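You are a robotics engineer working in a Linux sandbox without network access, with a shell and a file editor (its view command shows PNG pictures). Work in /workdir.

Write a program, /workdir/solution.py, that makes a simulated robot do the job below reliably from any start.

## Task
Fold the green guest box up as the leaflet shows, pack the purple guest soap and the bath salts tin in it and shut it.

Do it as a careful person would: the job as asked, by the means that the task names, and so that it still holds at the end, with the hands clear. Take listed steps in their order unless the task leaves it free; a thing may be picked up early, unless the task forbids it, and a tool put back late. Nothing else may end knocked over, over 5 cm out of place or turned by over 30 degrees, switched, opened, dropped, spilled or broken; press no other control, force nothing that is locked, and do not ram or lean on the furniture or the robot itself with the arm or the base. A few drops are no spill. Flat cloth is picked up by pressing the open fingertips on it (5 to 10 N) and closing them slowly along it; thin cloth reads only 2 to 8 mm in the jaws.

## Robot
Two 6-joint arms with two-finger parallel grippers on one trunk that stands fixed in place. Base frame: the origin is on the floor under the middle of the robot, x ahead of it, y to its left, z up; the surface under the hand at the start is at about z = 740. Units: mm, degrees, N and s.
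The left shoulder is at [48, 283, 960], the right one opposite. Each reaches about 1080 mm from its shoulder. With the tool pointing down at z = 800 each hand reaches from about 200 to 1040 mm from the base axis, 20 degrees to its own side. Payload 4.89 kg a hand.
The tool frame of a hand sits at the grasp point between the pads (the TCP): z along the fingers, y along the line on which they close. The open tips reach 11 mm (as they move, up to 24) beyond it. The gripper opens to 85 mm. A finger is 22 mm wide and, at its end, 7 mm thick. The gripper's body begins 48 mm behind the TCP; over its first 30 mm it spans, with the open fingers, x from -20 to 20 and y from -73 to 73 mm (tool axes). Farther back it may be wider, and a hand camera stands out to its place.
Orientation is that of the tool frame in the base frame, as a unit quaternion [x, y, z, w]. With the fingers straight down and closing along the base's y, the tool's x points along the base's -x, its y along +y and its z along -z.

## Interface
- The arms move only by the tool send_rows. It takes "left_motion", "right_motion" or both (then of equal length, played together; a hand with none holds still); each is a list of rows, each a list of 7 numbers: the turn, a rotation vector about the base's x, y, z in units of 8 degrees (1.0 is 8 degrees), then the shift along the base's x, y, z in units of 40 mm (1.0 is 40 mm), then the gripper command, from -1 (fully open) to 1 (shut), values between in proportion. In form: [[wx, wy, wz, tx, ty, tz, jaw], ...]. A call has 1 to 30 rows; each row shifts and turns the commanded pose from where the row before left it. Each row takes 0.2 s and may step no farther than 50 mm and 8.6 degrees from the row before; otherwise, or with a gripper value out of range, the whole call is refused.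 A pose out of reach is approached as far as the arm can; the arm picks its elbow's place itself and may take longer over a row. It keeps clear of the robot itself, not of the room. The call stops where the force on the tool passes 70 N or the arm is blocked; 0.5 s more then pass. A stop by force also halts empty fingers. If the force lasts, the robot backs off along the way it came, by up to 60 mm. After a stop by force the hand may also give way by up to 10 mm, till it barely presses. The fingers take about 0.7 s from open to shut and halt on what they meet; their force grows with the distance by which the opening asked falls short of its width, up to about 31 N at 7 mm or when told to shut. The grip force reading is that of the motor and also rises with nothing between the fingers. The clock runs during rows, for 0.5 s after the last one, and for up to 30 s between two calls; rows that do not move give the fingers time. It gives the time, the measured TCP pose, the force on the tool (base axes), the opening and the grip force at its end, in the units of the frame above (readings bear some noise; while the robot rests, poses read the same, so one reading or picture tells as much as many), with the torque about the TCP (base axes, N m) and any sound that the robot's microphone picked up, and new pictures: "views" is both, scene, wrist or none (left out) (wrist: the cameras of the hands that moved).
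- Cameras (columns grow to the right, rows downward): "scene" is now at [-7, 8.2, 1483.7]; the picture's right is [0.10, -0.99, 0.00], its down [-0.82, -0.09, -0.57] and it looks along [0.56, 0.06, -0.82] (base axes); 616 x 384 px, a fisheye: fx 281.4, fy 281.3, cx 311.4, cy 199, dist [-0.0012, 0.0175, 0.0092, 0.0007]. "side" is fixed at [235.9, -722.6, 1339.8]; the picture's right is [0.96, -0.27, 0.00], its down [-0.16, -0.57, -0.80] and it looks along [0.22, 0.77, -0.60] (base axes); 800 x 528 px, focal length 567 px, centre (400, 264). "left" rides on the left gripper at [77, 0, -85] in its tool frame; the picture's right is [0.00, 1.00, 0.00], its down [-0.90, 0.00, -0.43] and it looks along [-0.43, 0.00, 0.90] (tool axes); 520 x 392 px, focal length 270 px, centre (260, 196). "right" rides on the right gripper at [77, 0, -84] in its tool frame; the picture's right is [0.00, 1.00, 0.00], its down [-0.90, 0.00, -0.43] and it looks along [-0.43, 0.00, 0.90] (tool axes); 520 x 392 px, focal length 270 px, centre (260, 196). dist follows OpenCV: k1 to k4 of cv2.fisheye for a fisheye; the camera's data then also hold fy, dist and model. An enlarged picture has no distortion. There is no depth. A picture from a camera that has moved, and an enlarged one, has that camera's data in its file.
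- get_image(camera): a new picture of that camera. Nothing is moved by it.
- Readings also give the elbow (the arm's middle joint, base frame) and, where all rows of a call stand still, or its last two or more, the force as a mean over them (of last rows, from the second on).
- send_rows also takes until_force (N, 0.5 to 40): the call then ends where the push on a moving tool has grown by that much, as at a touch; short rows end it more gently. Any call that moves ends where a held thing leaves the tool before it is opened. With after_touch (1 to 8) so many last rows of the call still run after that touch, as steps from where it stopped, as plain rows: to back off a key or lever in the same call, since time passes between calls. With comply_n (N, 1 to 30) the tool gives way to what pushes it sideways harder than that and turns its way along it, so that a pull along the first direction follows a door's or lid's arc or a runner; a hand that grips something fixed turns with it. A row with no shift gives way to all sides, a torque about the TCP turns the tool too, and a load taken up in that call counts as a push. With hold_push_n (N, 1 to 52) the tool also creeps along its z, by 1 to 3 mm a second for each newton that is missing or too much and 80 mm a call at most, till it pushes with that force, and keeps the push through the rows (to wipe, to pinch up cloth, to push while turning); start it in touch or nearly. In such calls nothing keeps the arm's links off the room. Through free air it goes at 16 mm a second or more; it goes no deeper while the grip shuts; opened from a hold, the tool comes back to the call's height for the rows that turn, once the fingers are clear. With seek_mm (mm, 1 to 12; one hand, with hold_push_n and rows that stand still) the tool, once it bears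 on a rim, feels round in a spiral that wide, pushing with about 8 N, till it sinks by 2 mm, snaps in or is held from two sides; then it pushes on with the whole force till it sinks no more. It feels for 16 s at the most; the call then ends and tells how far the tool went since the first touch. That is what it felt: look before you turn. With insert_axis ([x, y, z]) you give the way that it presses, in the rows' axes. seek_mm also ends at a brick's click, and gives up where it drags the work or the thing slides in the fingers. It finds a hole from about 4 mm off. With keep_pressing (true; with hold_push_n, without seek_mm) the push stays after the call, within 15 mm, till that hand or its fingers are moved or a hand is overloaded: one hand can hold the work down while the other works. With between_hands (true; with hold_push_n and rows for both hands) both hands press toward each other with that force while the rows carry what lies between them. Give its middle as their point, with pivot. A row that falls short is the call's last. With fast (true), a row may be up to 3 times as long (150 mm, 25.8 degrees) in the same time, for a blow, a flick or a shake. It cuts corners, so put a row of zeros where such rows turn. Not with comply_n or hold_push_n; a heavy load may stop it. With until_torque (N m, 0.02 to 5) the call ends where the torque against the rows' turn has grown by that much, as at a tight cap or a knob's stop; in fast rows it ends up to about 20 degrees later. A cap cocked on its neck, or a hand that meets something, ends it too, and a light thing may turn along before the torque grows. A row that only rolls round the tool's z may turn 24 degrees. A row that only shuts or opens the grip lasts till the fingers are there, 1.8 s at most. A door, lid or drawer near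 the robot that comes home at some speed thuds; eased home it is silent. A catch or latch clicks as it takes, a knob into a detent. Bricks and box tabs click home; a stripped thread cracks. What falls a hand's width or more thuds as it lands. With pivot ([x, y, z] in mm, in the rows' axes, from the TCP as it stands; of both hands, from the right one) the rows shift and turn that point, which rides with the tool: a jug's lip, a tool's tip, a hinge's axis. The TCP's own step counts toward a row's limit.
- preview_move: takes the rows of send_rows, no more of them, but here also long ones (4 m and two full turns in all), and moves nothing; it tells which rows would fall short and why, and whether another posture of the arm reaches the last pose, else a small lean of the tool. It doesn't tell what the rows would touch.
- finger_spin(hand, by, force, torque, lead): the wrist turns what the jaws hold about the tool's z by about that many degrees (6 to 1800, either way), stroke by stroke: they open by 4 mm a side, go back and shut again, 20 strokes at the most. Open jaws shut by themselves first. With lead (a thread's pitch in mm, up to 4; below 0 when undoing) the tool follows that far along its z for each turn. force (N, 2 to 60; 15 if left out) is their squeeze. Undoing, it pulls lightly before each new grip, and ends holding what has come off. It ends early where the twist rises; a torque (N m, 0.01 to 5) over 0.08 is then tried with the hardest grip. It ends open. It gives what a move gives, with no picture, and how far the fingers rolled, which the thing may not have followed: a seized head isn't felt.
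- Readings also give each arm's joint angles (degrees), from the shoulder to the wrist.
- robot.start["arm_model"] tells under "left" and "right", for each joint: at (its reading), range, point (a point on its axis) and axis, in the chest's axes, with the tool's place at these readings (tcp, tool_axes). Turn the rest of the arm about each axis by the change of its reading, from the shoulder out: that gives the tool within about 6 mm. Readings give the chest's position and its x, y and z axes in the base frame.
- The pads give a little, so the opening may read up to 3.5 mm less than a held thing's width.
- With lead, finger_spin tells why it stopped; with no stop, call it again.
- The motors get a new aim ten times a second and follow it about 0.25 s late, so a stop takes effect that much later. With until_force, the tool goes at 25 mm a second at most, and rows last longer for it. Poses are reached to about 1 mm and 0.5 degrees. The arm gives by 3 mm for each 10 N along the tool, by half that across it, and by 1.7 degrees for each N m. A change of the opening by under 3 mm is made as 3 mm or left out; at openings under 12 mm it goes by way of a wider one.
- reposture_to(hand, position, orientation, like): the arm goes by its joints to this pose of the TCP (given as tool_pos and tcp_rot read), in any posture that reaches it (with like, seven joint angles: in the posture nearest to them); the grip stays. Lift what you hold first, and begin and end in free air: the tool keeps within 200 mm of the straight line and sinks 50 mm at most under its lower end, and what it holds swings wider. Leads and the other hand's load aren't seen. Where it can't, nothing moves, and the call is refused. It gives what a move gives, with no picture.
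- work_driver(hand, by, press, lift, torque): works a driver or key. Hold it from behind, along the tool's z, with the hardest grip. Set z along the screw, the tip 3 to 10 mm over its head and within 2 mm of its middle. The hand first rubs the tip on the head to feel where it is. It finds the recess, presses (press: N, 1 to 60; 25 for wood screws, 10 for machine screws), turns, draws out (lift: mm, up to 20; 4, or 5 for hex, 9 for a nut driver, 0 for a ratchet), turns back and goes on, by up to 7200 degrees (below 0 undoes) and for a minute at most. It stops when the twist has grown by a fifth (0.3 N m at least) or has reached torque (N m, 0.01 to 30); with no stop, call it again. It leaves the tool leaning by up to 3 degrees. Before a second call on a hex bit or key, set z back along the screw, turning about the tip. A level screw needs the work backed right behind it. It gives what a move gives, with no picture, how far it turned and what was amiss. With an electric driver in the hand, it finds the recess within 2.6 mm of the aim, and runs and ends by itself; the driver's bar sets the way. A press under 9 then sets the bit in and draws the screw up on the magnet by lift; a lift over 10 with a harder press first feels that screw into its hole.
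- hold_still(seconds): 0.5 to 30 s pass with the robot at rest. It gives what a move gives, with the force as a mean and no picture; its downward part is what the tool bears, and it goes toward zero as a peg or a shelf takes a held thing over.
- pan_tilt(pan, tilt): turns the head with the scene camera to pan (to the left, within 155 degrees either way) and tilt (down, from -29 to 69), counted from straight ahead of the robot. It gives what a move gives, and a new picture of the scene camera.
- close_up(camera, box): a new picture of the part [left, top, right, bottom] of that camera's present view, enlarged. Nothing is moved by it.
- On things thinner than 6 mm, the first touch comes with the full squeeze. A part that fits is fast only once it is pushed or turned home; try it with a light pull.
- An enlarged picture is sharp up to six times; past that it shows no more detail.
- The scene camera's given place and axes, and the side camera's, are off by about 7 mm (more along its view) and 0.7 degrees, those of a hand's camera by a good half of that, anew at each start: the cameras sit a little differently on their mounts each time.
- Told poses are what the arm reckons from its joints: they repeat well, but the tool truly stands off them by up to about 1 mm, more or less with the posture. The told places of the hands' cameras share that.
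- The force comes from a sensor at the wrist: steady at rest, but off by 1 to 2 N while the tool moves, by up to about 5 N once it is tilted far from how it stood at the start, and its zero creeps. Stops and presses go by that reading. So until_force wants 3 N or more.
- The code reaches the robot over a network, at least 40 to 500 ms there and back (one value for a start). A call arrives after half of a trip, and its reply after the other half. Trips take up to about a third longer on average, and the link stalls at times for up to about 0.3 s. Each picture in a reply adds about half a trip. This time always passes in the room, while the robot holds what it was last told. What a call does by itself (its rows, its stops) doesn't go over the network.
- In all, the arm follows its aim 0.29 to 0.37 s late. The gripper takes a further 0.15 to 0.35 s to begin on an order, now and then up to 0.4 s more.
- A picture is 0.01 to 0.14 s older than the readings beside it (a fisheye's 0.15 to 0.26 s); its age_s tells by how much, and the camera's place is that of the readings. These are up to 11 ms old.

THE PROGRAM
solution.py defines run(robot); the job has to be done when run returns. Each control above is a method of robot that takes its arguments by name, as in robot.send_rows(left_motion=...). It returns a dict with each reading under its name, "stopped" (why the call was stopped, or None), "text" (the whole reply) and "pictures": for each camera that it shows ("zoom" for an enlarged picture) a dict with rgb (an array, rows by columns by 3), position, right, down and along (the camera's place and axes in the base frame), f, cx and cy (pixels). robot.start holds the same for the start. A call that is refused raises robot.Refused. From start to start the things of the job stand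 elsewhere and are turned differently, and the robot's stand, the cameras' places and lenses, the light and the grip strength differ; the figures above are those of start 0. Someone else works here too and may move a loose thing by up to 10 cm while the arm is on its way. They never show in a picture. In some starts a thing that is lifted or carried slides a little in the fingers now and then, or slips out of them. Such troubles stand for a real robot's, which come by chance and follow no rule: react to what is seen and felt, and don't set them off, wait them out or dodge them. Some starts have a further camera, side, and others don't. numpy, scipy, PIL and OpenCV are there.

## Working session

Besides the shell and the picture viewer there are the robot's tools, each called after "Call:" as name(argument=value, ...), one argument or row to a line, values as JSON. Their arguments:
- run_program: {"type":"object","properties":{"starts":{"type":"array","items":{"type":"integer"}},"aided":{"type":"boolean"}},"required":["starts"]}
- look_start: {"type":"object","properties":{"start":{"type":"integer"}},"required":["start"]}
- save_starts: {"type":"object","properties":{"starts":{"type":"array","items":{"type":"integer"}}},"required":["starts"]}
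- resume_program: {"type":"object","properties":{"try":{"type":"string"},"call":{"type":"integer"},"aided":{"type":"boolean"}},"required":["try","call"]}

Start 0 reads:
clock: 0.0
left_tool_pos: [554.8, 240.5, 1009.5]
left_tcp_rot: [0.0, 1.0, 0.0, 0.0]
left_contact_force: [0.0, 0.0, 0.0]
left_torque: [0.0, 0.0, 0.0]
left_gripper_width: 85.2
left_gripper_force: 0.0
left_joint angles: [5.2, 5.4, 0.0, 104.2, 109.6, 90.0, 5.2]
left_elbow: [99.0, 409.0, 1382.9]
right_tool_pos: [538.0, -158.3, 1025.2]
right_tcp_rot: [0.0, 1.0, 0.0, 0.0]
right_contact_force: [0.0, 0.0, 0.0]
right_torque: [0.0, 0.0, 0.0]
right_gripper_width: 85.2
right_gripper_force: 0.1
right_joint angles: [14.5, 7.2, 0.0, 99.7, 107.0, 90.0, 14.5]
right_elbow: [110.0, -399.9, 1382.1]
chest position: [0.1, 0.1, 960.0]
chest axes: [[1.0, 0.0, 0.0], [0.0, 1.0, 0.0], [0.0, 0.0, 1.0]]
head pan, tilt: [6.0, 55.4]
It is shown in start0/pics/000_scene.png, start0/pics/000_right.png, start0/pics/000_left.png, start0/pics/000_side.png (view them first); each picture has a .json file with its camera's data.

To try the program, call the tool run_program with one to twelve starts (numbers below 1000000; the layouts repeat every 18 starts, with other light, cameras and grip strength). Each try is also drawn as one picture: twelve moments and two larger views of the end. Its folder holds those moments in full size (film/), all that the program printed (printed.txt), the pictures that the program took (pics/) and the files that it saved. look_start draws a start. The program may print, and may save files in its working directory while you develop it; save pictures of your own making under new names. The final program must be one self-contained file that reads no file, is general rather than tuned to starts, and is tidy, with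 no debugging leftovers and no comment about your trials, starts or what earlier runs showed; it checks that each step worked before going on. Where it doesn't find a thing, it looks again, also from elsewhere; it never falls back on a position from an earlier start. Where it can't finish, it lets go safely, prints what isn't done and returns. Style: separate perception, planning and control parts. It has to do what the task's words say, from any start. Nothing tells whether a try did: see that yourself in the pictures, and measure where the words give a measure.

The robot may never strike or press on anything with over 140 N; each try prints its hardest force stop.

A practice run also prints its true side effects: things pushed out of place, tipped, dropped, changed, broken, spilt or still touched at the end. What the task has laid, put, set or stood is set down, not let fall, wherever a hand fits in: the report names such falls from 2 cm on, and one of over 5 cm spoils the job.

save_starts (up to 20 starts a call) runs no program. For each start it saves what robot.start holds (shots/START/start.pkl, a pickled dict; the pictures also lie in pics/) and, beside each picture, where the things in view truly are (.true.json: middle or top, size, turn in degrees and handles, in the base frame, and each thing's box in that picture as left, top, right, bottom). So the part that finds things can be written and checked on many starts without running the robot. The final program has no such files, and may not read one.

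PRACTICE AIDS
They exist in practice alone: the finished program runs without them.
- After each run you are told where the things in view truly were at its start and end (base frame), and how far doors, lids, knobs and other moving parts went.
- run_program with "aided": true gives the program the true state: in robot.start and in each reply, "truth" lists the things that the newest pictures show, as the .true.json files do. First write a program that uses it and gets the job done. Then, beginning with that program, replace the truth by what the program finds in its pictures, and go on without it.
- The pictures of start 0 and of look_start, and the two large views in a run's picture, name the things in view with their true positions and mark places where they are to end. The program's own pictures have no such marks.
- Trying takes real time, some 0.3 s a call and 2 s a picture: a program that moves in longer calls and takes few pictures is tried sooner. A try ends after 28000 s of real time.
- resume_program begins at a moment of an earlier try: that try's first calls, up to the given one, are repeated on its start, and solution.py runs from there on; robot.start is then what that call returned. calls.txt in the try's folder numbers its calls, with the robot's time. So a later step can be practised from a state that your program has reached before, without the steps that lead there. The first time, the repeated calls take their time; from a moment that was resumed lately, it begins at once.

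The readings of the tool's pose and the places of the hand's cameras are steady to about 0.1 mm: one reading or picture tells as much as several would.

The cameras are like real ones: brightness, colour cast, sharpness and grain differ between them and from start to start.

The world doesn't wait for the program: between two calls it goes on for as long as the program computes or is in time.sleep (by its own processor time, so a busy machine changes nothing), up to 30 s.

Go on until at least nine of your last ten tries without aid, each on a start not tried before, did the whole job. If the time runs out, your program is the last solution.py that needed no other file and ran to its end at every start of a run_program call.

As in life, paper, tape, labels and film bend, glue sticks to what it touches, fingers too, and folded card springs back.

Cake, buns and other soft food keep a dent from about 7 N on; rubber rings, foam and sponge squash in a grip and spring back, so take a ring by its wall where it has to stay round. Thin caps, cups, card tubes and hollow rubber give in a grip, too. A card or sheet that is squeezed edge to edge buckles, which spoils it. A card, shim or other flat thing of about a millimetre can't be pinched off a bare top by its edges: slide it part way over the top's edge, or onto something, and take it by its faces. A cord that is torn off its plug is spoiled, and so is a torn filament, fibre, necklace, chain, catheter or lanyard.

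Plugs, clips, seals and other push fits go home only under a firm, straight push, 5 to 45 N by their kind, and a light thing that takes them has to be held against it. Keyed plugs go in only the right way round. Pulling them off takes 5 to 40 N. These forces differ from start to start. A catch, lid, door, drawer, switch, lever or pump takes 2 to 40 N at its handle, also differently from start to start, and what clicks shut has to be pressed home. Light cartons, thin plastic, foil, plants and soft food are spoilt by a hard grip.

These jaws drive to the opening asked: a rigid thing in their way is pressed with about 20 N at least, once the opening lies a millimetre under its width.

```bash
cd /workdir; ls -laR . | head -60; cat start0/pics/*.json; nproc; free -g; python3 --version
```

```text
.:
total 16
drwxr-xr-x  4 agent agent 4096 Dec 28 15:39 .
drwxr-xr-x 22 root  root  4096 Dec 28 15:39 ..
drwxr-xr-x  2 agent agent 4096 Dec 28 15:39 pics
drwxr-xr-x  3 agent agent 4096 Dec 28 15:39 start0

./pics:
total 8
drwxr-xr-x 2 agent agent 4096 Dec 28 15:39 .
drwxr-xr-x 4 agent agent 4096 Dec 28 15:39 ..

./start0:
total 12
drwxr-xr-x 3 agent agent 4096 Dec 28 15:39 .
drwxr-xr-x 4 agent agent 4096 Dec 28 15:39 ..
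drwxr-xr-x 2 agent agent 4096 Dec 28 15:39 pics

./start0/pics:
total 1604
drwxr-xr-x 2 agent agent   4096 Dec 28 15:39 .
drwxr-xr-x 3 agent agent   4096 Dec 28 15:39 ..
-rw-r--r-- 1 agent agent    193 Jan  1  1970 000_left.json
-rw-r--r-- 1 agent agent 273835 Jan  1  1970 000_left.png
-rw-r--r-- 1 agent agent    190 Jan  1  1970 000_right.json
-rw-r--r-- 1 agent agent 307695 Jan  1  1970 000_right.png
-rw-r--r-- 1 agent agent    267 Jan  1  1970 000_scene.json
-rw-r--r-- 1 agent agent 416458 Jan  1  1970 000_scene.png
-rw-r--r-- 1 agent agent    197 Jan  1  1970 000_side.json
-rw-r--r-- 1 agent agent 610386 Jan  1  1970 000_side.png
{"position": [478.2, 241.0, 1095.1], "right": [-0.0004, 1.0, 0.0001], "down": [0.9026, 0.0003, 0.4307], "along": [0.4307, 0.0002, -0.9026], "f": 270.2, "cx": 260.0, "cy": 196.0, "age_s": 0.092}{"position": [460.7, -159.5, 1109.0], "right": [0.0004, 1.0, 0.0001], "down": [0.9028, -0.0004, 0.43], "along": [0.43, -0.0001, -0.9028], "f": 270.2, "cx": 260.0, "cy": 196.0, "age_s": 0.09}{"position": [-7.0, 8.2, 1483.7], "right": [0.104, -0.9946, 0.0], "down": [-0.8192, -0.0857, -0.5671], "along": [0.5641, 0.059, -0.8236], "f": 281.4, "cx": 311.4, "cy": 199.0, "fy": 281.3, "dist": [-0.0012, 0.0175, 0.0092, 0.0007], "model": "fisheye", "age_s": 0.177}{"position": [235.9, -722.6, 1339.8], "right": [0.9618, -0.2739, 0.0], "down": [-0.1634, -0.5737, -0.8026], "along": [0.2198, 0.7719, -0.5965], "f": 567.3, "cx": 400.0, "cy": 264.0, "age_s": 0.095}2
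               total        used        free      shared  buff/cache   available
Mem:               3           0           3           0           0           3
Swap:              0           0           0
Python 3.13.15
```

View /workdir/start0/pics/000_scene.png

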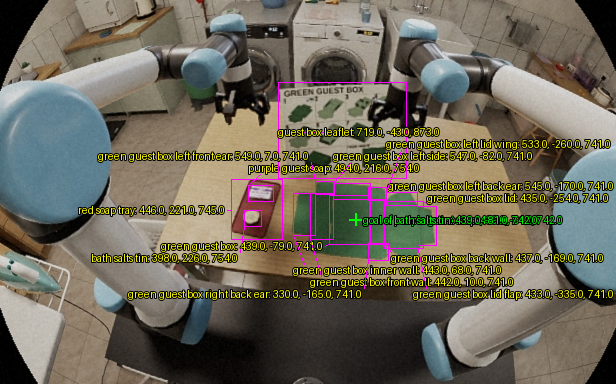

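View /workdir/start0/pics/000_right.png

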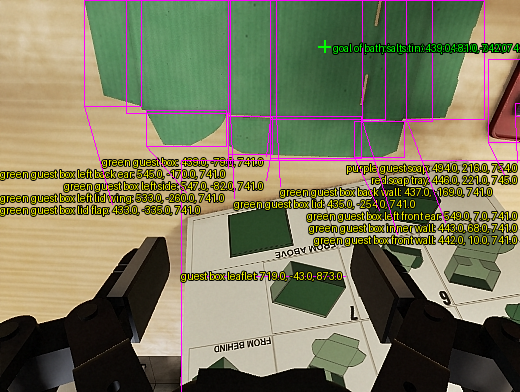

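View /workdir/start0/pics/000_left.png

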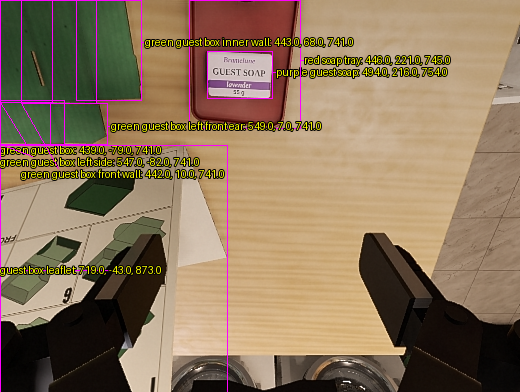

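View /workdir/start0/pics/000_side.png

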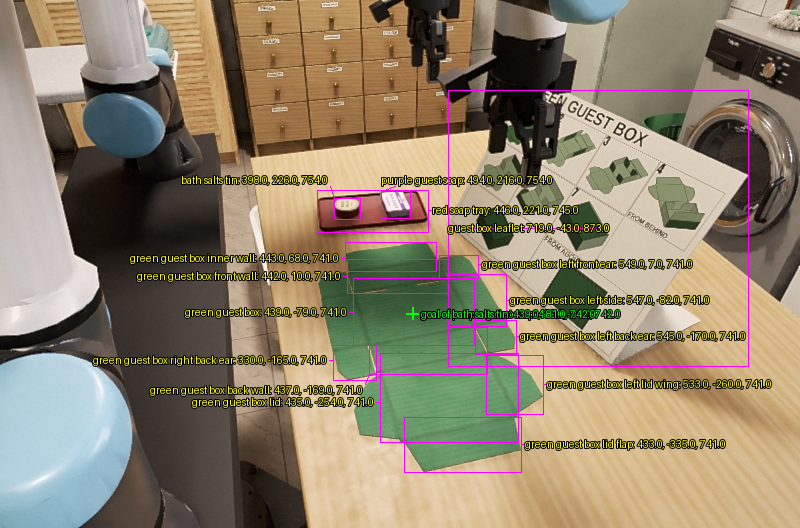

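Call:
save_starts(
  starts=[0,1,2,3,4,5,6,7,8,9,10,11,12,13,14,15,16,17],
)

```text
shots/0: start.pkl, pics/000_scene.true.json, pics/000_right.true.json, pics/000_left.true.json, pics/000_side.true.json
shots/1: start.pkl, pics/000_scene.true.json, pics/000_right.true.json, pics/000_left.true.json, pics/000_side.true.json
shots/2: start.pkl, pics/000_scene.true.json, pics/000_right.true.json, pics/000_left.true.json, pics/000_side.true.json
shots/3: start.pkl, pics/000_scene.true.json, pics/000_right.true.json, pics/000_left.true.json, pics/000_side.true.json
shots/4: start.pkl, pics/000_scene.true.json, pics/000_right.true.json, pics/000_left.true.json, pics/000_side.true.json
shots/5: start.pkl, pics/000_scene.true.json, pics/000_right.true.json, pics/000_left.true.json, pics/000_side.true.json
shots/6: start.pkl, pics/000_scene.true.json, pics/000_right.true.json, pics/000_left.true.json, pics/000_side.true.json
shots/7: start.pkl, pics/000_scene.true.json, pics/000_right.true.json, pics/000_left.true.json, pics/000_side.true.json
shots/8: start.pkl, pics/000_scene.true.json, pics/000_right.true.json, pics/000_left.true.json, pics/000_side.true.json
shots/9: start.pkl, pics/000_scene.true.json, pics/000_right.true.json, pics/000_left.true.json, pics/000_side.true.json
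shots/10: start.pkl, pics/000_scene.true.json, pics/000_right.true.json, pics/000_left.true.json, pics/000_side.true.json
shots/11: start.pkl, pics/000_scene.true.json, pics/000_right.true.json, pics/000_left.true.json, pics/000_side.true.json
shots/12: start.pkl, pics/000_scene.true.json, pics/000_right.true.json, pics/000_left.true.json, pics/000_side.true.json
shots/13: start.pkl, pics/000_scene.true.json, pics/000_right.true.json, pics/000_left.true.json, pics/000_side.true.json
shots/14: start.pkl, pics/000_scene.true.json, pics/000_right.true.json, pics/000_left.true.json, pics/000_side.true.json
shots/15: start.pkl, pics/000_scene.true.json, pics/000_right.true.json, pics/000_left.true.json, pics/000_side.true.json
shots/16: start.pkl, pics/000_scene.true.json, pics/000_right.true.json, pics/000_left.true.json, pics/000_side.true.json
shots/17: start.pkl, pics/000_scene.true.json, pics/000_right.true.json, pics/000_left.true.json, pics/000_side.true.json
```

```bash
cd /workdir; ls -R shots/0; cat shots/0/pics/000_scene.true.json; echo; python3 -c "
import pickle
d=pickle.load(open('shots/0/start.pkl','rb'))
for k,v in d.items():
    if k=='pictures':
        for c,p in v.items(): print(c,{a:(b if a!='rgb' else b.shape) for a,b in p.items()})
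    else: print(k,':',v)
"
```

```text
shots/0:
pics
start.pkl

shots/0/pics:
000_left.json
000_left.png
000_left.true.json
000_right.json
000_right.png
000_right.true.json
000_scene.json
000_scene.png
000_scene.true.json
000_side.json
000_side.png
000_side.true.json
{"time_s": 0.0, "things": [{"name": "green guest box", "centre": [439.0, -79.0, 741.0], "size": [162.0, 124.0, 2.0], "yaw": 179.0, "tilt": 0, "foot_top_z": [740.0, 742.0], "box": [329, 195, 370, 244]}, {"name": "purple guest soap", "centre": [494.0, 216.0, 754.0], "size": [72.0, 46.0, 18.0], "yaw": 87.0, "tilt": 0, "foot_top_z": [745.0, 763.0], "box": [248, 185, 273, 201]}, {"name": "green guest box inside", "top": [439.0, -81.0, 742.0], "size": [136.0, 91.0], "yaw": 179.0}, {"name": "bath salts tin", "centre": [398.0, 226.0, 754.0], "size": [50.0, 50.0, 19.0], "yaw": 76.0, "tilt": 0, "foot_top_z": [745.0, 764.0], "box": [244, 210, 261, 226]}, {"name": "green guest box left back ear", "centre": [545.0, -170.0, 741.0], "handles": [[533.0, -192.0, 741.0]], "moves": "turns", "axis": [-1.0, 0.02, 0.0], "pivot": [546.0, -142.0, 741.0], "now": 0.0, "shut_open": [90.0, 0.0], "box": [368, 187, 386, 200]}, {"name": "red soap tray", "centre": [446.0, 221.0, 745.0], "size": [115.0, 210.0, 11.0], "yaw": 84.0, "tilt": 0, "foot_top_z": [740.0, 751.0], "box": [231, 179, 282, 239]}, {"name": "guest box leaflet", "centre": [719.0, -43.0, 873.0], "size": [420.0, 193.0, 265.0], "yaw": -77.0, "tilt": 0, "foot_top_z": [740.0, 1005.0], "box": [278, 82, 406, 178]}, {"name": "green guest box left side", "centre": [547.0, -82.0, 741.0], "moves": "turns", "axis": [-0.02, -1.0, 0.0], "pivot": [520.0, -81.0, 741.0], "now": -0.0, "shut_open": [90.0, 0.0], "box": [333, 183, 370, 199]}, {"name": "green guest box back wall", "centre": [437.0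, -169.0, 741.0], "moves": "turns", "axis": [-1.0, 0.02, 0.0], "pivot": [438.0, -141.0, 741.0], "now": -0.0, "shut_open": [90.0, 0.0], "box": [369, 199, 387, 244]}, {"name": "green guest box left lid wing", "centre": [533.0, -260.0, 741.0], "handles": [[551.0, -274.0, 741.0]], "moves": "turns", "axis": [-0.02, -1.0, 0.0], "pivot": [513.0, -256.0, 741.0], "now": 0.0, "shut_open": [90.0, 0.0], "box": [386, 192, 417, 205]}, {"name": "green guest box lid", "centre": [435.0, -254.0, 741.0], "moves": "turns", "axis": [-1.0, 0.02, 0.0], "pivot": [437.0, -195.0, 741.0], "now": -0.0, "shut_open": [90.0, 0.0], "box": [384, 201, 423, 248]}, {"name": "green guest box left front ear", "centre": [549.0, 7.0, 741.0], "handles": [[539.0, 30.0, 741.0]], "moves": "turns", "axis": [1.0, -0.02, 0.0], "pivot": [549.0, -22.0, 741.0], "now": -0.0, "shut_open": [90.0, 0.0], "box": [315, 181, 334, 194]}, {"name": "green guest box inner wall", "centre": [443.0, 68.0, 741.0], "handles": [[443.0, 87.0, 741.0]], "moves": "turns", "axis": [1.0, -0.02, 0.0], "pivot": [442.0, 41.0, 741.0], "now": -0.0, "shut_open": [90.0, 0.0], "box": [293, 193, 315, 235]}, {"name": "green guest box front wall", "centre": [442.0, 10.0, 741.0], "moves": "turns", "axis": [1.0, -0.02, 0.0], "pivot": [441.0, -17.0, 741.0], "now": -0.0, "shut_open": [90.0, 0.0], "box": [310, 193, 333, 239]}, {"name": "green guest box lid flap", "centre": [433.0, -335.0, 741.0], "handles": [[433.0, -351.0, 741.0]], "moves": "turns", "axis": [-1.0, 0.02, 0.0], "pivot": [434.0, -312.0, 741.0], "now": -0.0, "shut_open": [90.0, 0.0], "box": [417, 206, 436, 245]}, {"name": "green guest box right back ear", "centre": [330.0, -165.0, 741.0], "handles": [[333.0, -188.0, 741.0]], "moves": "turns", "axis": [-1.0, 0.02, 0.0], "pivot": [329.0, -136.0, 741.0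], "now": 0.0, "shut_open": [90.0, 0.0], "box": [368, 243, 388, 260]}]}
stopped : None
text : clock: 0.0
left_tool_pos: [554.8, 240.5, 1009.5]
left_tcp_rot: [0.0, 1.0, 0.0, 0.0]
left_contact_force: [0.0, 0.0, 0.0]
left_torque: [0.0, 0.0, 0.0]
left_gripper_width: 85.2
left_gripper_force: 0.0
left_joint angles: [5.2, 5.4, 0.0, 104.2, 109.6, 90.0, 5.2]
left_elbow: [99.0, 409.0, 1382.9]
right_tool_pos: [538.0, -158.3, 1025.2]
right_tcp_rot: [0.0, 1.0, 0.0, 0.0]
right_contact_force: [0.0, 0.0, 0.0]
right_torque: [0.0, 0.0, 0.0]
right_gripper_width: 85.2
right_gripper_force: 0.1
right_joint angles: [14.5, 7.2, 0.0, 99.7, 107.0, 90.0, 14.5]
right_elbow: [110.0, -399.9, 1382.1]
chest position: [0.1, 0.1, 960.0]
chest axes: [[1.0, 0.0, 0.0], [0.0, 1.0, 0.0], [0.0, 0.0, 1.0]]
head pan, tilt: [6.0, 55.4]
clock : 0.0
left_tool_pos : [554.8, 240.5, 1009.5]
left_tcp_rot : [0.0, 1.0, 0.0, 0.0]
left_contact_force : [0.0, 0.0, 0.0]
left_torque : [0.0, 0.0, 0.0]
left_gripper_width : 85.2
left_gripper_force : 0.0
left_joint angles : [5.2, 5.4, 0.0, 104.2, 109.6, 90.0, 5.2]
left_elbow : [99.0, 409.0, 1382.9]
right_tool_pos : [538.0, -158.3, 1025.2]
right_tcp_rot : [0.0, 1.0, 0.0, 0.0]
right_contact_force : [0.0, 0.0, 0.0]
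right_torque : [0.0, 0.0, 0.0]
right_gripper_width : 85.2
right_gripper_force : 0.1
right_joint angles : [14.5, 7.2, 0.0, 99.7, 107.0, 90.0, 14.5]
right_elbow : [110.0, -399.9, 1382.1]
chest position : [0.1, 0.1, 960.0]
chest axes : [[1.0, 0.0, 0.0], [0.0, 1.0, 0.0], [0.0, 0.0, 1.0]]
head pan, tilt : [6.0, 55.4]
scene {'position': array([  -7. ,    8.2, 1483.7]), 'right': array([ 0.104 , -0.9946,  0.    ]), 'down': array([-0.8192, -0.0857, -0.5671]), 'along': array([ 0.5641,  0.059 , -0.8236]), 'f': 281.4, 'cx': 311.4, 'cy': 199.0, 'fy': 281.3, 'dist': array([-0.0012,  0.0175,  0.0092,  0.0007]), 'model': 'fisheye', 'age_s': 0.177, 'rgb': (384, 616, 3)}
right {'position': array([ 460.7, -159.5, 1109. ]), 'right': array([4.e-04, 1.e+00, 1.e-04]), 'down': array([ 9.028e-01, -4.000e-04,  4.300e-01]), 'along': array([ 4.300e-01, -1.000e-04, -9.028e-01]), 'f': 270.2, 'cx': 260.0, 'cy': 196.0, 'age_s': 0.09, 'rgb': (392, 520, 3)}
left {'position': array([ 478.2,  241. , 1095.1]), 'right': array([-4.e-04,  1.e+00,  1.e-04]), 'down': array([9.026e-01, 3.000e-04, 4.307e-01]), 'along': array([ 4.307e-01,  2.000e-04, -9.026e-01]), 'f': 270.2, 'cx': 260.0, 'cy': 196.0, 'age_s': 0.092, 'rgb': (392, 520, 3)}
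side {'position': array([ 235.9, -722.6, 1339.8]), 'right': array([ 0.9618, -0.2739,  0.    ]), 'down': array([-0.1634, -0.5737, -0.8026]), 'along': array([ 0.2198,  0.7719, -0.5965]), 'f': 567.3, 'cx': 400.0, 'cy': 264.0, 'age_s': 0.095, 'rgb': (528, 800, 3)}
arm_model : {'left': {'at': [5.19, 5.38, 0.0, 104.23, 109.64, 89.98, 5.19], 'range': [[-170.0, 170.0], [-95.0, 112.0], [0.0, 0.0], [2.0, 164.0], [-66.0, 273.0], [-170.0, 170.0], [-175.0, 175.0]], 'point': [[60.0, 420.0, 0.0], [47.5, 282.6, 0.0], [47.5, 282.6, 0.0], [99.0, 409.4, 423.1], [466.8, 376.0, 291.6], [455.3, 249.5, 291.6], [555.0, 240.5, 191.7]], 'axis': [[0.0, 0.0, -1.0], [0.0905, 0.9959, 0.0], [0.0, 0.0, 0.0], [0.0905, 0.9959, 0.0], [-0.0905, -0.9959, 0.0], [0.9959, -0.0905, 0.0006], [-0.0005, 0.0004, 1.0]], 'slides': [False, False, False, False, False, False, False], 'tcp': [555.0, 240.4, 49.6], 'tool_axes': [[-1.0, -0.0001, -0.0005], [-0.0001, 1.0, -0.0004], [0.0005, -0.0004, -1.0]]}, 'right': {'at': [14.47, 7.21, 0.0, 99.75, 106.95, 90.01, 14.5], 'range': [[-170.0, 170.0], [-95.0, 112.0], [0.0, 0.0], [2.0, 164.0], [-66.0, 273.0], [-170.0, 170.0], [-175.0, 175.0]], 'point': [[60.0, -420.0, 0.0], [25.5, -286.4, 0.0], [25.5, -286.4, 0.0], [109.9, -399.9, 421.6], [473.0, -306.2, 307.3], [441.2, -183.3, 307.3], [538.1, -158.3, 207.3]], 'axis': [[0.0, 0.0, 1.0], [-0.2498, 0.9683, 0.0], [0.0, 0.0, 0.0], [-0.2498, 0.9683, 0.0], [0.2498, -0.9683, 0.0], [-0.9683, -0.2498, 0.0001], [0.0, -0.0002, -1.0]], 'slides': [False, False, False, False, False, False, False], 'tcp': [538.1, -158.3, 65.2], 'tool_axes': [[-1.0, 0.0006, 0.0], [0.0006, 1.0, -0.0002], [0.0, -0.0002, -1.0]]}}
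```

```bash
cd /workdir; mkdir -p dev; cat > dev/summ.py <<'E'
import json,glob,pickle
for s in range(18):
    th={}
    for f in glob.glob(f'shots/{s}/pics/*.true.json'):
        for t in json.load(open(f))['things']: th[t['name']]=t
    d=pickle.load(open(f'shots/{s}/start.pkl','rb'))
    print('==',s,list(d['pictures']),d['left_tool_pos'],d['right_tool_pos'],d['head pan, tilt'], d['chest position'])
    for n,t in th.items():
        if 'size' in t: print('   ',n,t.get('centre',t.get('top')),t['size'],t['yaw'])
E
python3 dev/summ.py
python3 - <<'E'
from PIL import Image
import pickle
for k in range(2):
    W=Image.new('RGB',(616*3,384*3))
    for i in range(9):
        d=pickle.load(open(f'/workdir/shots/{k*9+i}/start.pkl','rb'))
        W.paste(Image.fromarray(d['pictures']['scene']['rgb']),(616*(i%3),384*(i//3)))
    W.save(f'/workdir/dev/m{k}.png')
E
```

```text
== 0 ['scene', 'right', 'left', 'side'] [554.8, 240.5, 1009.5] [538.0, -158.3, 1025.2] [6.0, 55.4] [0.1, 0.1, 960.0]
    green guest box [439.0, -79.0, 741.0] [162.0, 124.0, 2.0] 179.0
    purple guest soap [494.0, 216.0, 754.0] [72.0, 46.0, 18.0] 87.0
    green guest box inside [439.0, -81.0, 742.0] [136.0, 91.0] 179.0
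    bath salts tin [398.0, 226.0, 754.0] [50.0, 50.0, 19.0] 76.0
    red soap tray [446.0, 221.0, 745.0] [115.0, 210.0, 11.0] 84.0
    guest box leaflet [719.0, -43.0, 873.0] [420.0, 193.0, 265.0] -77.0
== 1 ['scene', 'right', 'left', 'side'] [645.9, 329.7, 1051.2] [527.8, -187.8, 987.1] [33.9, 68.8] [-0.0, 0.1, 960.0]
    green guest box [392.0, -130.0, 741.0] [162.0, 124.0, 2.0] -177.0
    purple guest soap [333.0, 145.0, 754.0] [72.0, 46.0, 18.0] 6.0
    green guest box inside [392.0, -131.0, 742.0] [136.0, 91.0] -177.0
    bath salts tin [328.0, 241.0, 754.0] [50.0, 50.0, 19.0] -5.0
    guest box leaflet [656.0, -219.0, 873.0] [420.0, 193.0, 265.0] -89.0
== 2 ['scene', 'right', 'left', 'side'] [581.3, 441.6, 1025.8] [549.0, -111.0, 999.7] [20.7, 57.1] [-0.3, 0.1, 959.8]
    green guest box [343.0, -29.0, 741.0] [162.0, 124.0, 2.0] 174.0
    purple guest soap [310.0, 232.0, 754.0] [72.0, 46.0, 18.0] -38.0
    green guest box inside [343.0, -30.0, 742.0] [136.0, 91.0] 174.0
    bath salts tin [372.0, 305.0, 754.0] [50.0, 50.0, 19.0] -49.0
    guest box leaflet [655.0, -159.0, 873.0] [420.0, 193.0, 265.0] -90.0
    red soap tray [341.0, 269.0, 745.0] [115.0, 210.0, 11.0] -41.0
== 3 ['scene', 'right', 'left', 'side'] [568.2, 248.7, 975.5] [625.7, -198.7, 1057.6] [-10.9, 52.8] [-0.1, 0.2, 960.1]
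    green guest box [394.0, -115.0, 741.0] [162.0, 124.0, 2.0] -153.0
    purple guest soap [441.0, 224.0, 754.0] [72.0, 46.0, 18.0] 47.0
    green guest box inside [394.0, -117.0, 742.0] [136.0, 91.0] -153.0
    bath salts tin [374.0, 293.0, 754.0] [50.0, 50.0, 19.0] 36.0
    guest box leaflet [745.0, -129.0, 873.0] [420.0, 193.0, 265.0] -95.0
    red soap tray [407.0, 258.0, 745.0] [115.0, 210.0, 11.0] 44.0
== 4 ['scene', 'right', 'left', 'side'] [601.6, 192.6, 1077.0] [678.8, -397.3, 984.2] [20.8, 41.0] [0.1, -0.1, 960.0]
    green guest box [408.0, -194.0, 741.0] [162.0, 124.0, 2.0] 153.0
    purple guest soap [421.0, 201.0, 754.0] [72.0, 46.0, 18.0] 149.0
    green guest box inside [407.0, -196.0, 742.0] [136.0, 91.0] 153.0
    bath salts tin [368.0, 121.0, 754.0] [50.0, 50.0, 19.0] 138.0
    guest box leaflet [719.0, -134.0, 873.0] [420.0, 193.0, 265.0] -72.0
    red soap tray [394.0, 161.0, 745.0] [115.0, 210.0, 11.0] 146.0
== 5 ['scene', 'right', 'left', 'side'] [553.5, 87.0, 988.2] [587.5, -286.7, 1004.4] [-7.8, 52.9] [-0.0, 0.0, 960.2]
    green guest box [400.0, -186.0, 741.0] [162.0, 124.0, 2.0] -173.0
    purple guest soap [447.0, 164.0, 754.0] [72.0, 46.0, 18.0] -144.0
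    green guest box inside [400.0, -188.0, 742.0] [136.0, 91.0] -173.0
    bath salts tin [499.0, 84.0, 754.0] [50.0, 50.0, 19.0] -155.0
    guest box leaflet [712.0, -228.0, 873.0] [420.0, 193.0, 265.0] -88.0
    red soap tray [473.0, 124.0, 745.0] [115.0, 210.0, 11.0] -147.0
== 6 ['scene', 'right', 'left', 'side'] [601.6, 109.4, 972.2] [440.9, -400.0, 1012.2] [-2.1, 60.6] [0.1, -0.1, 959.9]
    green guest box [362.0, -219.0, 741.0] [162.0, 124.0, 2.0] -161.0
    purple guest soap [310.0, 84.0, 754.0] [72.0, 46.0, 18.0] -90.0
    green guest box inside [363.0, -220.0, 742.0] [136.0, 91.0] -161.0
    bath salts tin [405.0, 80.0, 754.0] [50.0, 50.0, 19.0] -101.0
    guest box leaflet [677.0, -287.0, 873.0] [420.0, 193.0, 265.0] -105.0
    red soap tray [357.0, 82.0, 745.0] [115.0, 210.0, 11.0] -93.0
== 7 ['scene', 'right', 'left', 'side'] [524.5, 343.2, 1034.8] [715.0, -237.1, 990.6] [14.4, 56.6] [-0.0, -0.3, 960.1]
    green guest box [440.0, -99.0, 741.0] [162.0, 124.0, 2.0] -179.0
    purple guest soap [511.0, 188.0, 754.0] [72.0, 46.0, 18.0] 90.0
    green guest box inside [440.0, -100.0, 742.0] [136.0, 91.0] -179.0
    bath salts tin [415.0, 193.0, 754.0] [50.0, 50.0, 19.0] 79.0
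    guest box leaflet [785.0, -119.0, 873.0] [420.0, 193.0, 265.0] -82.0
    red soap tray [463.0, 190.0, 745.0] [115.0, 210.0, 11.0] 87.0
== 8 ['scene', 'right', 'left', 'side'] [605.2, 189.7, 974.9] [616.9, -307.0, 1058.3] [27.6, 66.1] [0.0, 0.1, 960.1]
    green guest box [388.0, -210.0, 741.0] [162.0, 124.0, 2.0] 171.0
    purple guest soap [501.0, 129.0, 754.0] [72.0, 46.0, 18.0] -49.0
    green guest box inside [388.0, -211.0, 742.0] [136.0, 91.0] 171.0
    bath salts tin [577.0, 188.0, 754.0] [50.0, 50.0, 19.0] -60.0
    red soap tray [539.0, 159.0, 745.0] [115.0, 210.0, 11.0] -52.0
    guest box leaflet [709.0, -241.0, 873.0] [420.0, 193.0, 265.0] -94.0
== 9 ['scene', 'right', 'left', 'side'] [531.4, 429.0, 978.3] [555.7, -72.8, 1066.5] [-10.9, 52.0] [-0.0, 0.1, 960.0]
    green guest box [401.0, -24.0, 741.0] [162.0, 124.0, 2.0] -172.0
    purple guest soap [381.0, 232.0, 754.0] [72.0, 46.0, 18.0] 99.0
    green guest box inside [401.0, -26.0, 742.0] [136.0, 91.0] -172.0
    bath salts tin [286.0, 223.0, 754.0] [50.0, 50.0, 19.0] 88.0
    guest box leaflet [678.0, 3.0, 873.0] [420.0, 193.0, 265.0] -89.0
    red soap tray [334.0, 228.0, 745.0] [115.0, 210.0, 11.0] 96.0
== 10 ['scene', 'right', 'left', 'side'] [504.2, 420.1, 1058.5] [551.4, -102.4, 994.9] [7.8, 59.4] [0.1, 0.0, 960.2]
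    green guest box [365.0, -28.0, 741.0] [162.0, 124.0, 2.0] 165.0
    purple guest soap [472.0, 342.0, 754.0] [72.0, 46.0, 18.0] 154.0
    green guest box inside [365.0, -30.0, 742.0] [136.0, 91.0] 165.0
    bath salts tin [426.0, 257.0, 754.0] [50.0, 50.0, 19.0] 143.0
    guest box leaflet [676.0, -108.0, 873.0] [420.0, 193.0, 265.0] -99.0
    red soap tray [449.0, 299.0, 745.0] [115.0, 210.0, 11.0] 151.0
== 11 ['scene', 'right', 'left', 'side'] [651.5, 475.7, 976.1] [557.7, -55.8, 1080.1] [5.6, 59.8] [-0.0, 0.1, 960.0]
    green guest box [429.0, -29.0, 741.0] [162.0, 124.0, 2.0] 153.0
    purple guest soap [479.0, 272.0, 754.0] [72.0, 46.0, 18.0] 81.0
    green guest box inside [429.0, -30.0, 742.0] [136.0, 91.0] 153.0
    bath salts tin [385.0, 292.0, 754.0] [50.0, 50.0, 19.0] 70.0
    guest box leaflet [742.0, -35.0, 873.0] [420.0, 193.0, 265.0] -86.0
    red soap tray [432.0, 282.0, 745.0] [115.0, 210.0, 11.0] 78.0
== 12 ['scene', 'right', 'left', 'side'] [672.7, 378.6, 977.0] [660.1, -300.9, 1069.7] [-21.4, 42.0] [0.0, 0.1, 960.0]
    green guest box [346.0, -151.0, 741.0] [162.0, 124.0, 2.0] 175.0
    purple guest soap [497.0, 175.0, 754.0] [72.0, 46.0, 18.0] 109.0
    green guest box inside [346.0, -152.0, 742.0] [136.0, 91.0] 175.0
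    bath salts tin [405.0, 148.0, 754.0] [50.0, 50.0, 19.0] 98.0
    guest box leaflet [669.0, -199.0, 873.0] [420.0, 193.0, 265.0] -94.0
    red soap tray [451.0, 162.0, 745.0] [115.0, 210.0, 11.0] 106.0
== 13 ['scene', 'right', 'left', 'side'] [624.6, 149.8, 1074.2] [646.6, -351.6, 1060.1] [-5.6, 47.9] [-0.1, -0.1, 960.0]
    green guest box [401.0, -231.0, 741.0] [162.0, 124.0, 2.0] 173.0
    purple guest soap [523.0, 93.0, 754.0] [72.0, 46.0, 18.0] 128.0
    green guest box inside [401.0, -232.0, 742.0] [136.0, 91.0] 173.0
    bath salts tin [443.0, 39.0, 754.0] [50.0, 50.0, 19.0] 117.0
    guest box leaflet [726.0, -344.0, 873.0] [420.0, 193.0, 265.0] -100.0
    red soap tray [483.0, 66.0, 745.0] [115.0, 210.0, 11.0] 124.0
== 14 ['scene', 'right', 'left', 'side'] [491.0, 406.6, 1070.8] [557.7, -57.9, 1061.7] [42.2, 54.9] [0.1, -0.2, 960.1]
    green guest box [391.0, -32.0, 741.0] [162.0, 124.0, 2.0] 179.0
    purple guest soap [337.0, 328.0, 754.0] [72.0, 46.0, 18.0] -126.0
    green guest box inside [391.0, -33.0, 742.0] [136.0, 91.0] 179.0
    bath salts tin [412.0, 267.0, 754.0] [50.0, 50.0, 19.0] -137.0
    guest box leaflet [687.0, -75.0, 873.0] [420.0, 193.0, 265.0] -81.0
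    red soap tray [374.0, 298.0, 745.0] [115.0, 210.0, 11.0] -129.0
== 15 ['scene', 'right', 'left', 'side'] [553.9, 486.4, 1051.2] [560.3, -16.2, 1065.5] [7.9, 62.3] [0.1, 0.1, 960.0]
    green guest box [400.0, -30.0, 741.0] [162.0, 124.0, 2.0] -180.0
    purple guest soap [318.0, 254.0, 754.0] [72.0, 46.0, 18.0] -18.0
    green guest box inside [400.0, -31.0, 742.0] [136.0, 91.0] -180.0
    bath salts tin [352.0, 343.0, 754.0] [50.0, 50.0, 19.0] -29.0
    guest box leaflet [688.0, -119.0, 873.0] [420.0, 193.0, 265.0] -87.0
    red soap tray [335.0, 298.0, 745.0] [115.0, 210.0, 11.0] -21.0
== 16 ['scene', 'right', 'left', 'side'] [712.0, 271.8, 1006.7] [586.9, -333.1, 979.0] [-11.8, 50.2] [-0.1, 0.2, 959.9]
    green guest box [343.0, -212.0, 741.0] [162.0, 124.0, 2.0] -163.0
    purple guest soap [472.0, 207.0, 754.0] [72.0, 46.0, 18.0] -155.0
    green guest box inside [344.0, -213.0, 742.0] [136.0, 91.0] -163.0
    bath salts tin [508.0, 118.0, 754.0] [50.0, 50.0, 19.0] -166.0
    guest box leaflet [696.0, -199.0, 873.0] [420.0, 193.0, 265.0] -96.0
    red soap tray [490.0, 162.0, 745.0] [115.0, 210.0, 11.0] -158.0
== 17 ['scene', 'right', 'left', 'side'] [609.7, 260.5, 1025.4] [536.3, -302.0, 1044.1] [-11.6, 61.6] [0.0, 0.0, 960.1]
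    green guest box [413.0, -187.0, 741.0] [162.0, 124.0, 2.0] -166.0
    purple guest soap [423.0, 101.0, 754.0] [72.0, 46.0, 18.0] 68.0
    green guest box inside [413.0, -188.0, 742.0] [136.0, 91.0] -166.0
    bath salts tin [336.0, 141.0, 754.0] [50.0, 50.0, 19.0] 57.0
    guest box leaflet [727.0, -165.0, 873.0] [420.0, 193.0, 265.0] -81.0
    red soap tray [379.0, 121.0, 745.0] [115.0, 210.0, 11.0] 65.0
```

View /workdir/dev/m0.png

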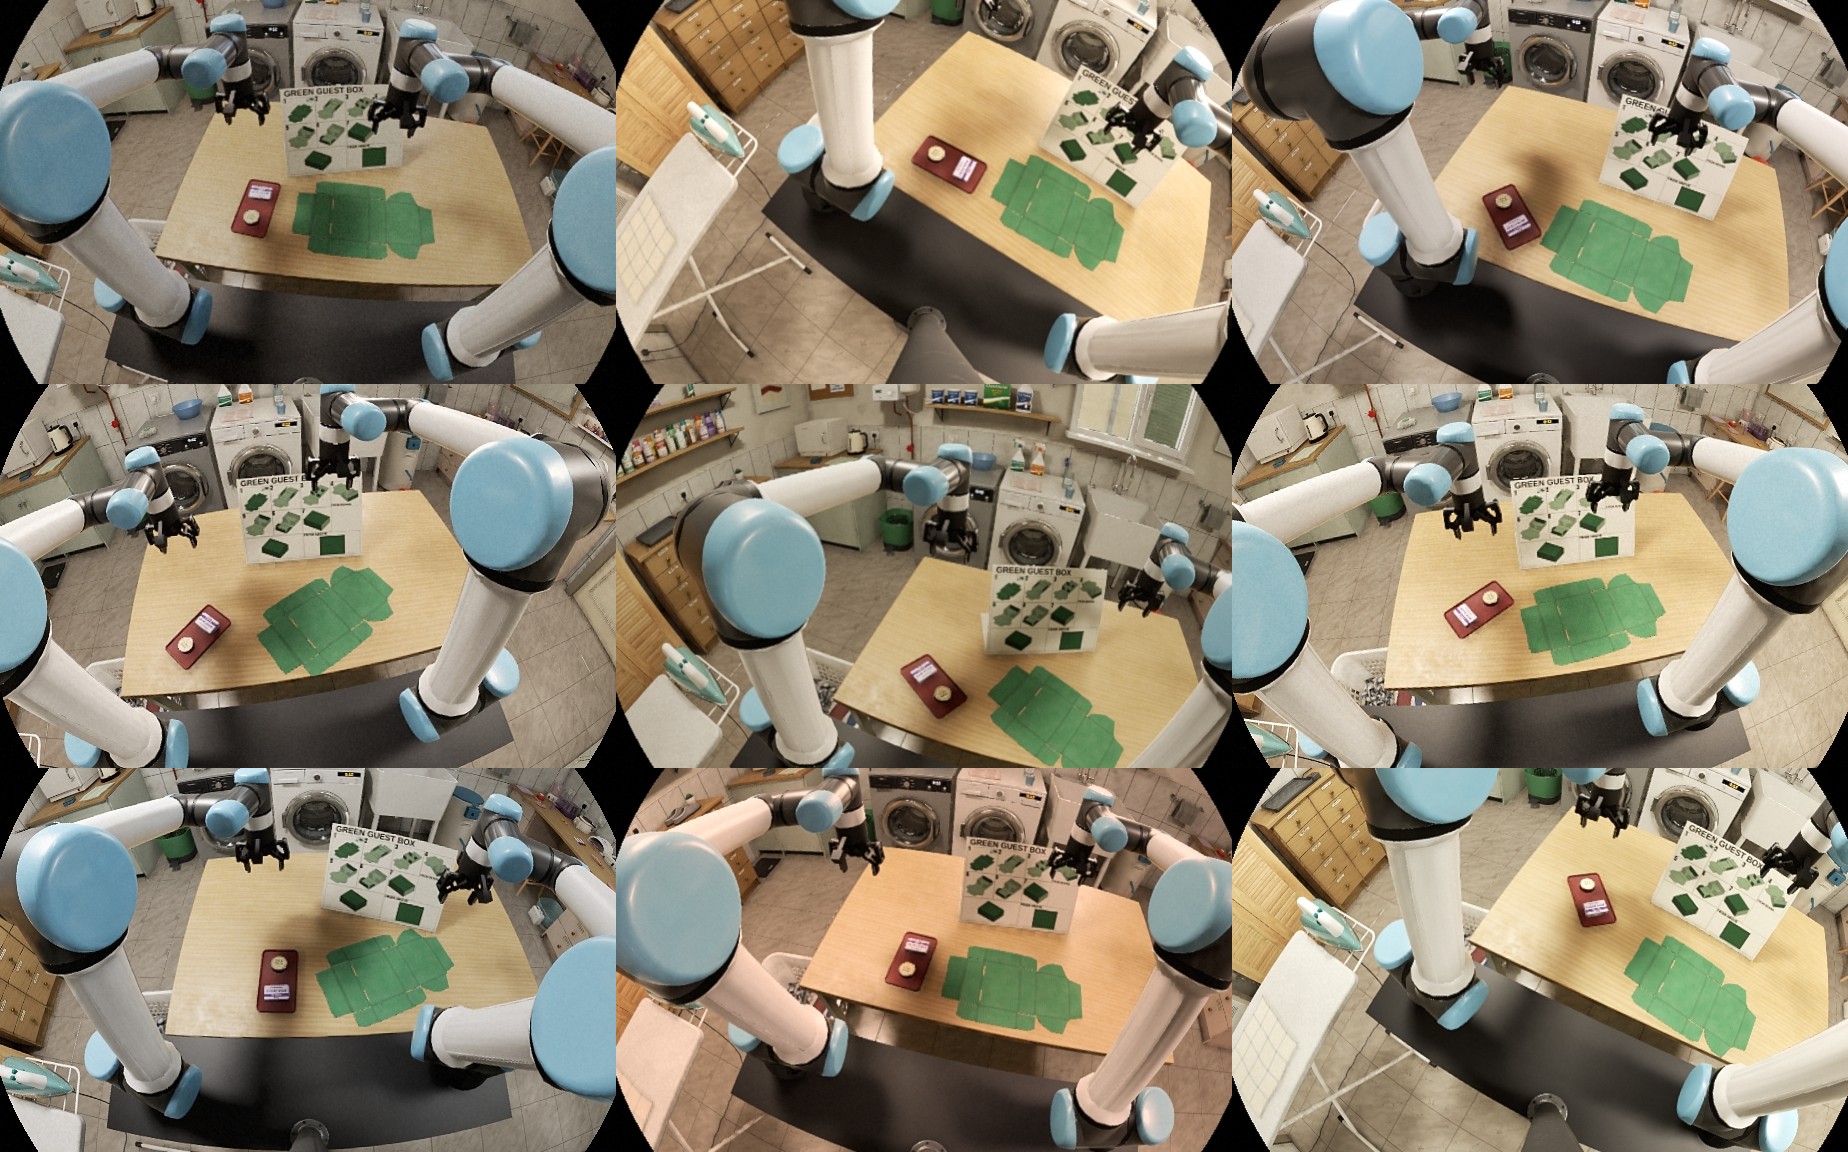

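View /workdir/dev/m1.png

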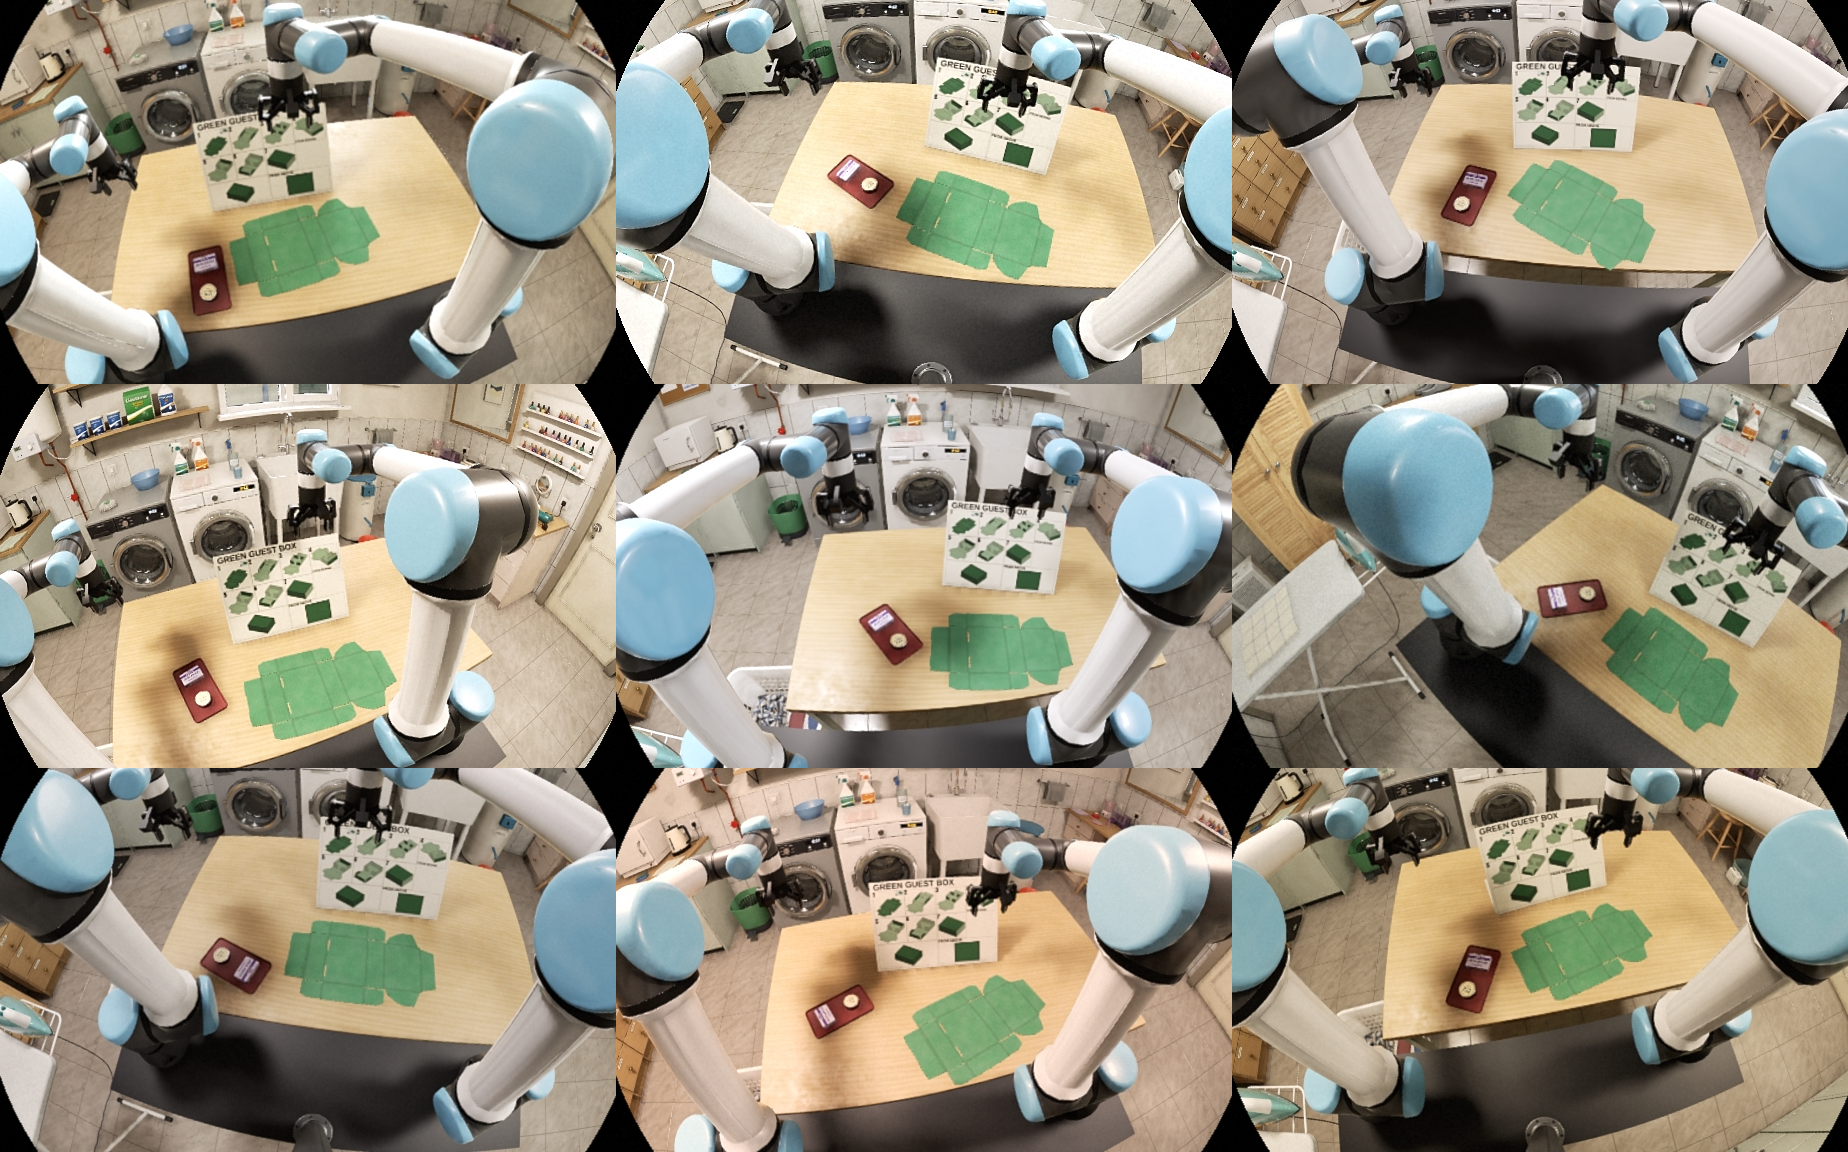

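```bash
cd /workdir; cat > solution.py <<'E'
import numpy as np, json
from PIL import Image
def run(robot):
    print(json.dumps(robot.start.get('truth'),default=str))
    r=robot.send_rows(left_motion=[[0,0,0,-0.3,0.3,0.3,-1]]*10,right_motion=[[0,0,0,-0.3,-0.6,0.3,-1]]*10,views='both')
    print(r['text'])
    for box in ([275,80,345,130],[335,80,410,130],[275,115,345,165],[335,115,410,180],[275,80,410,180],[285,175,445,270]):
        r=robot.close_up(camera='scene',box=box)
        print(r['text'], r['pictures']['zoom']['rgb'].shape, {k:v for k,v in r['pictures']['zoom'].items() if k!='rgb'})
    r=robot.close_up(camera='side',box=[450,85,750,365])
    print(r['text'])
    r=robot.close_up(camera='side',box=[300,230,560,480])
    print(r['text'])
E
```

```text
(no output)
```

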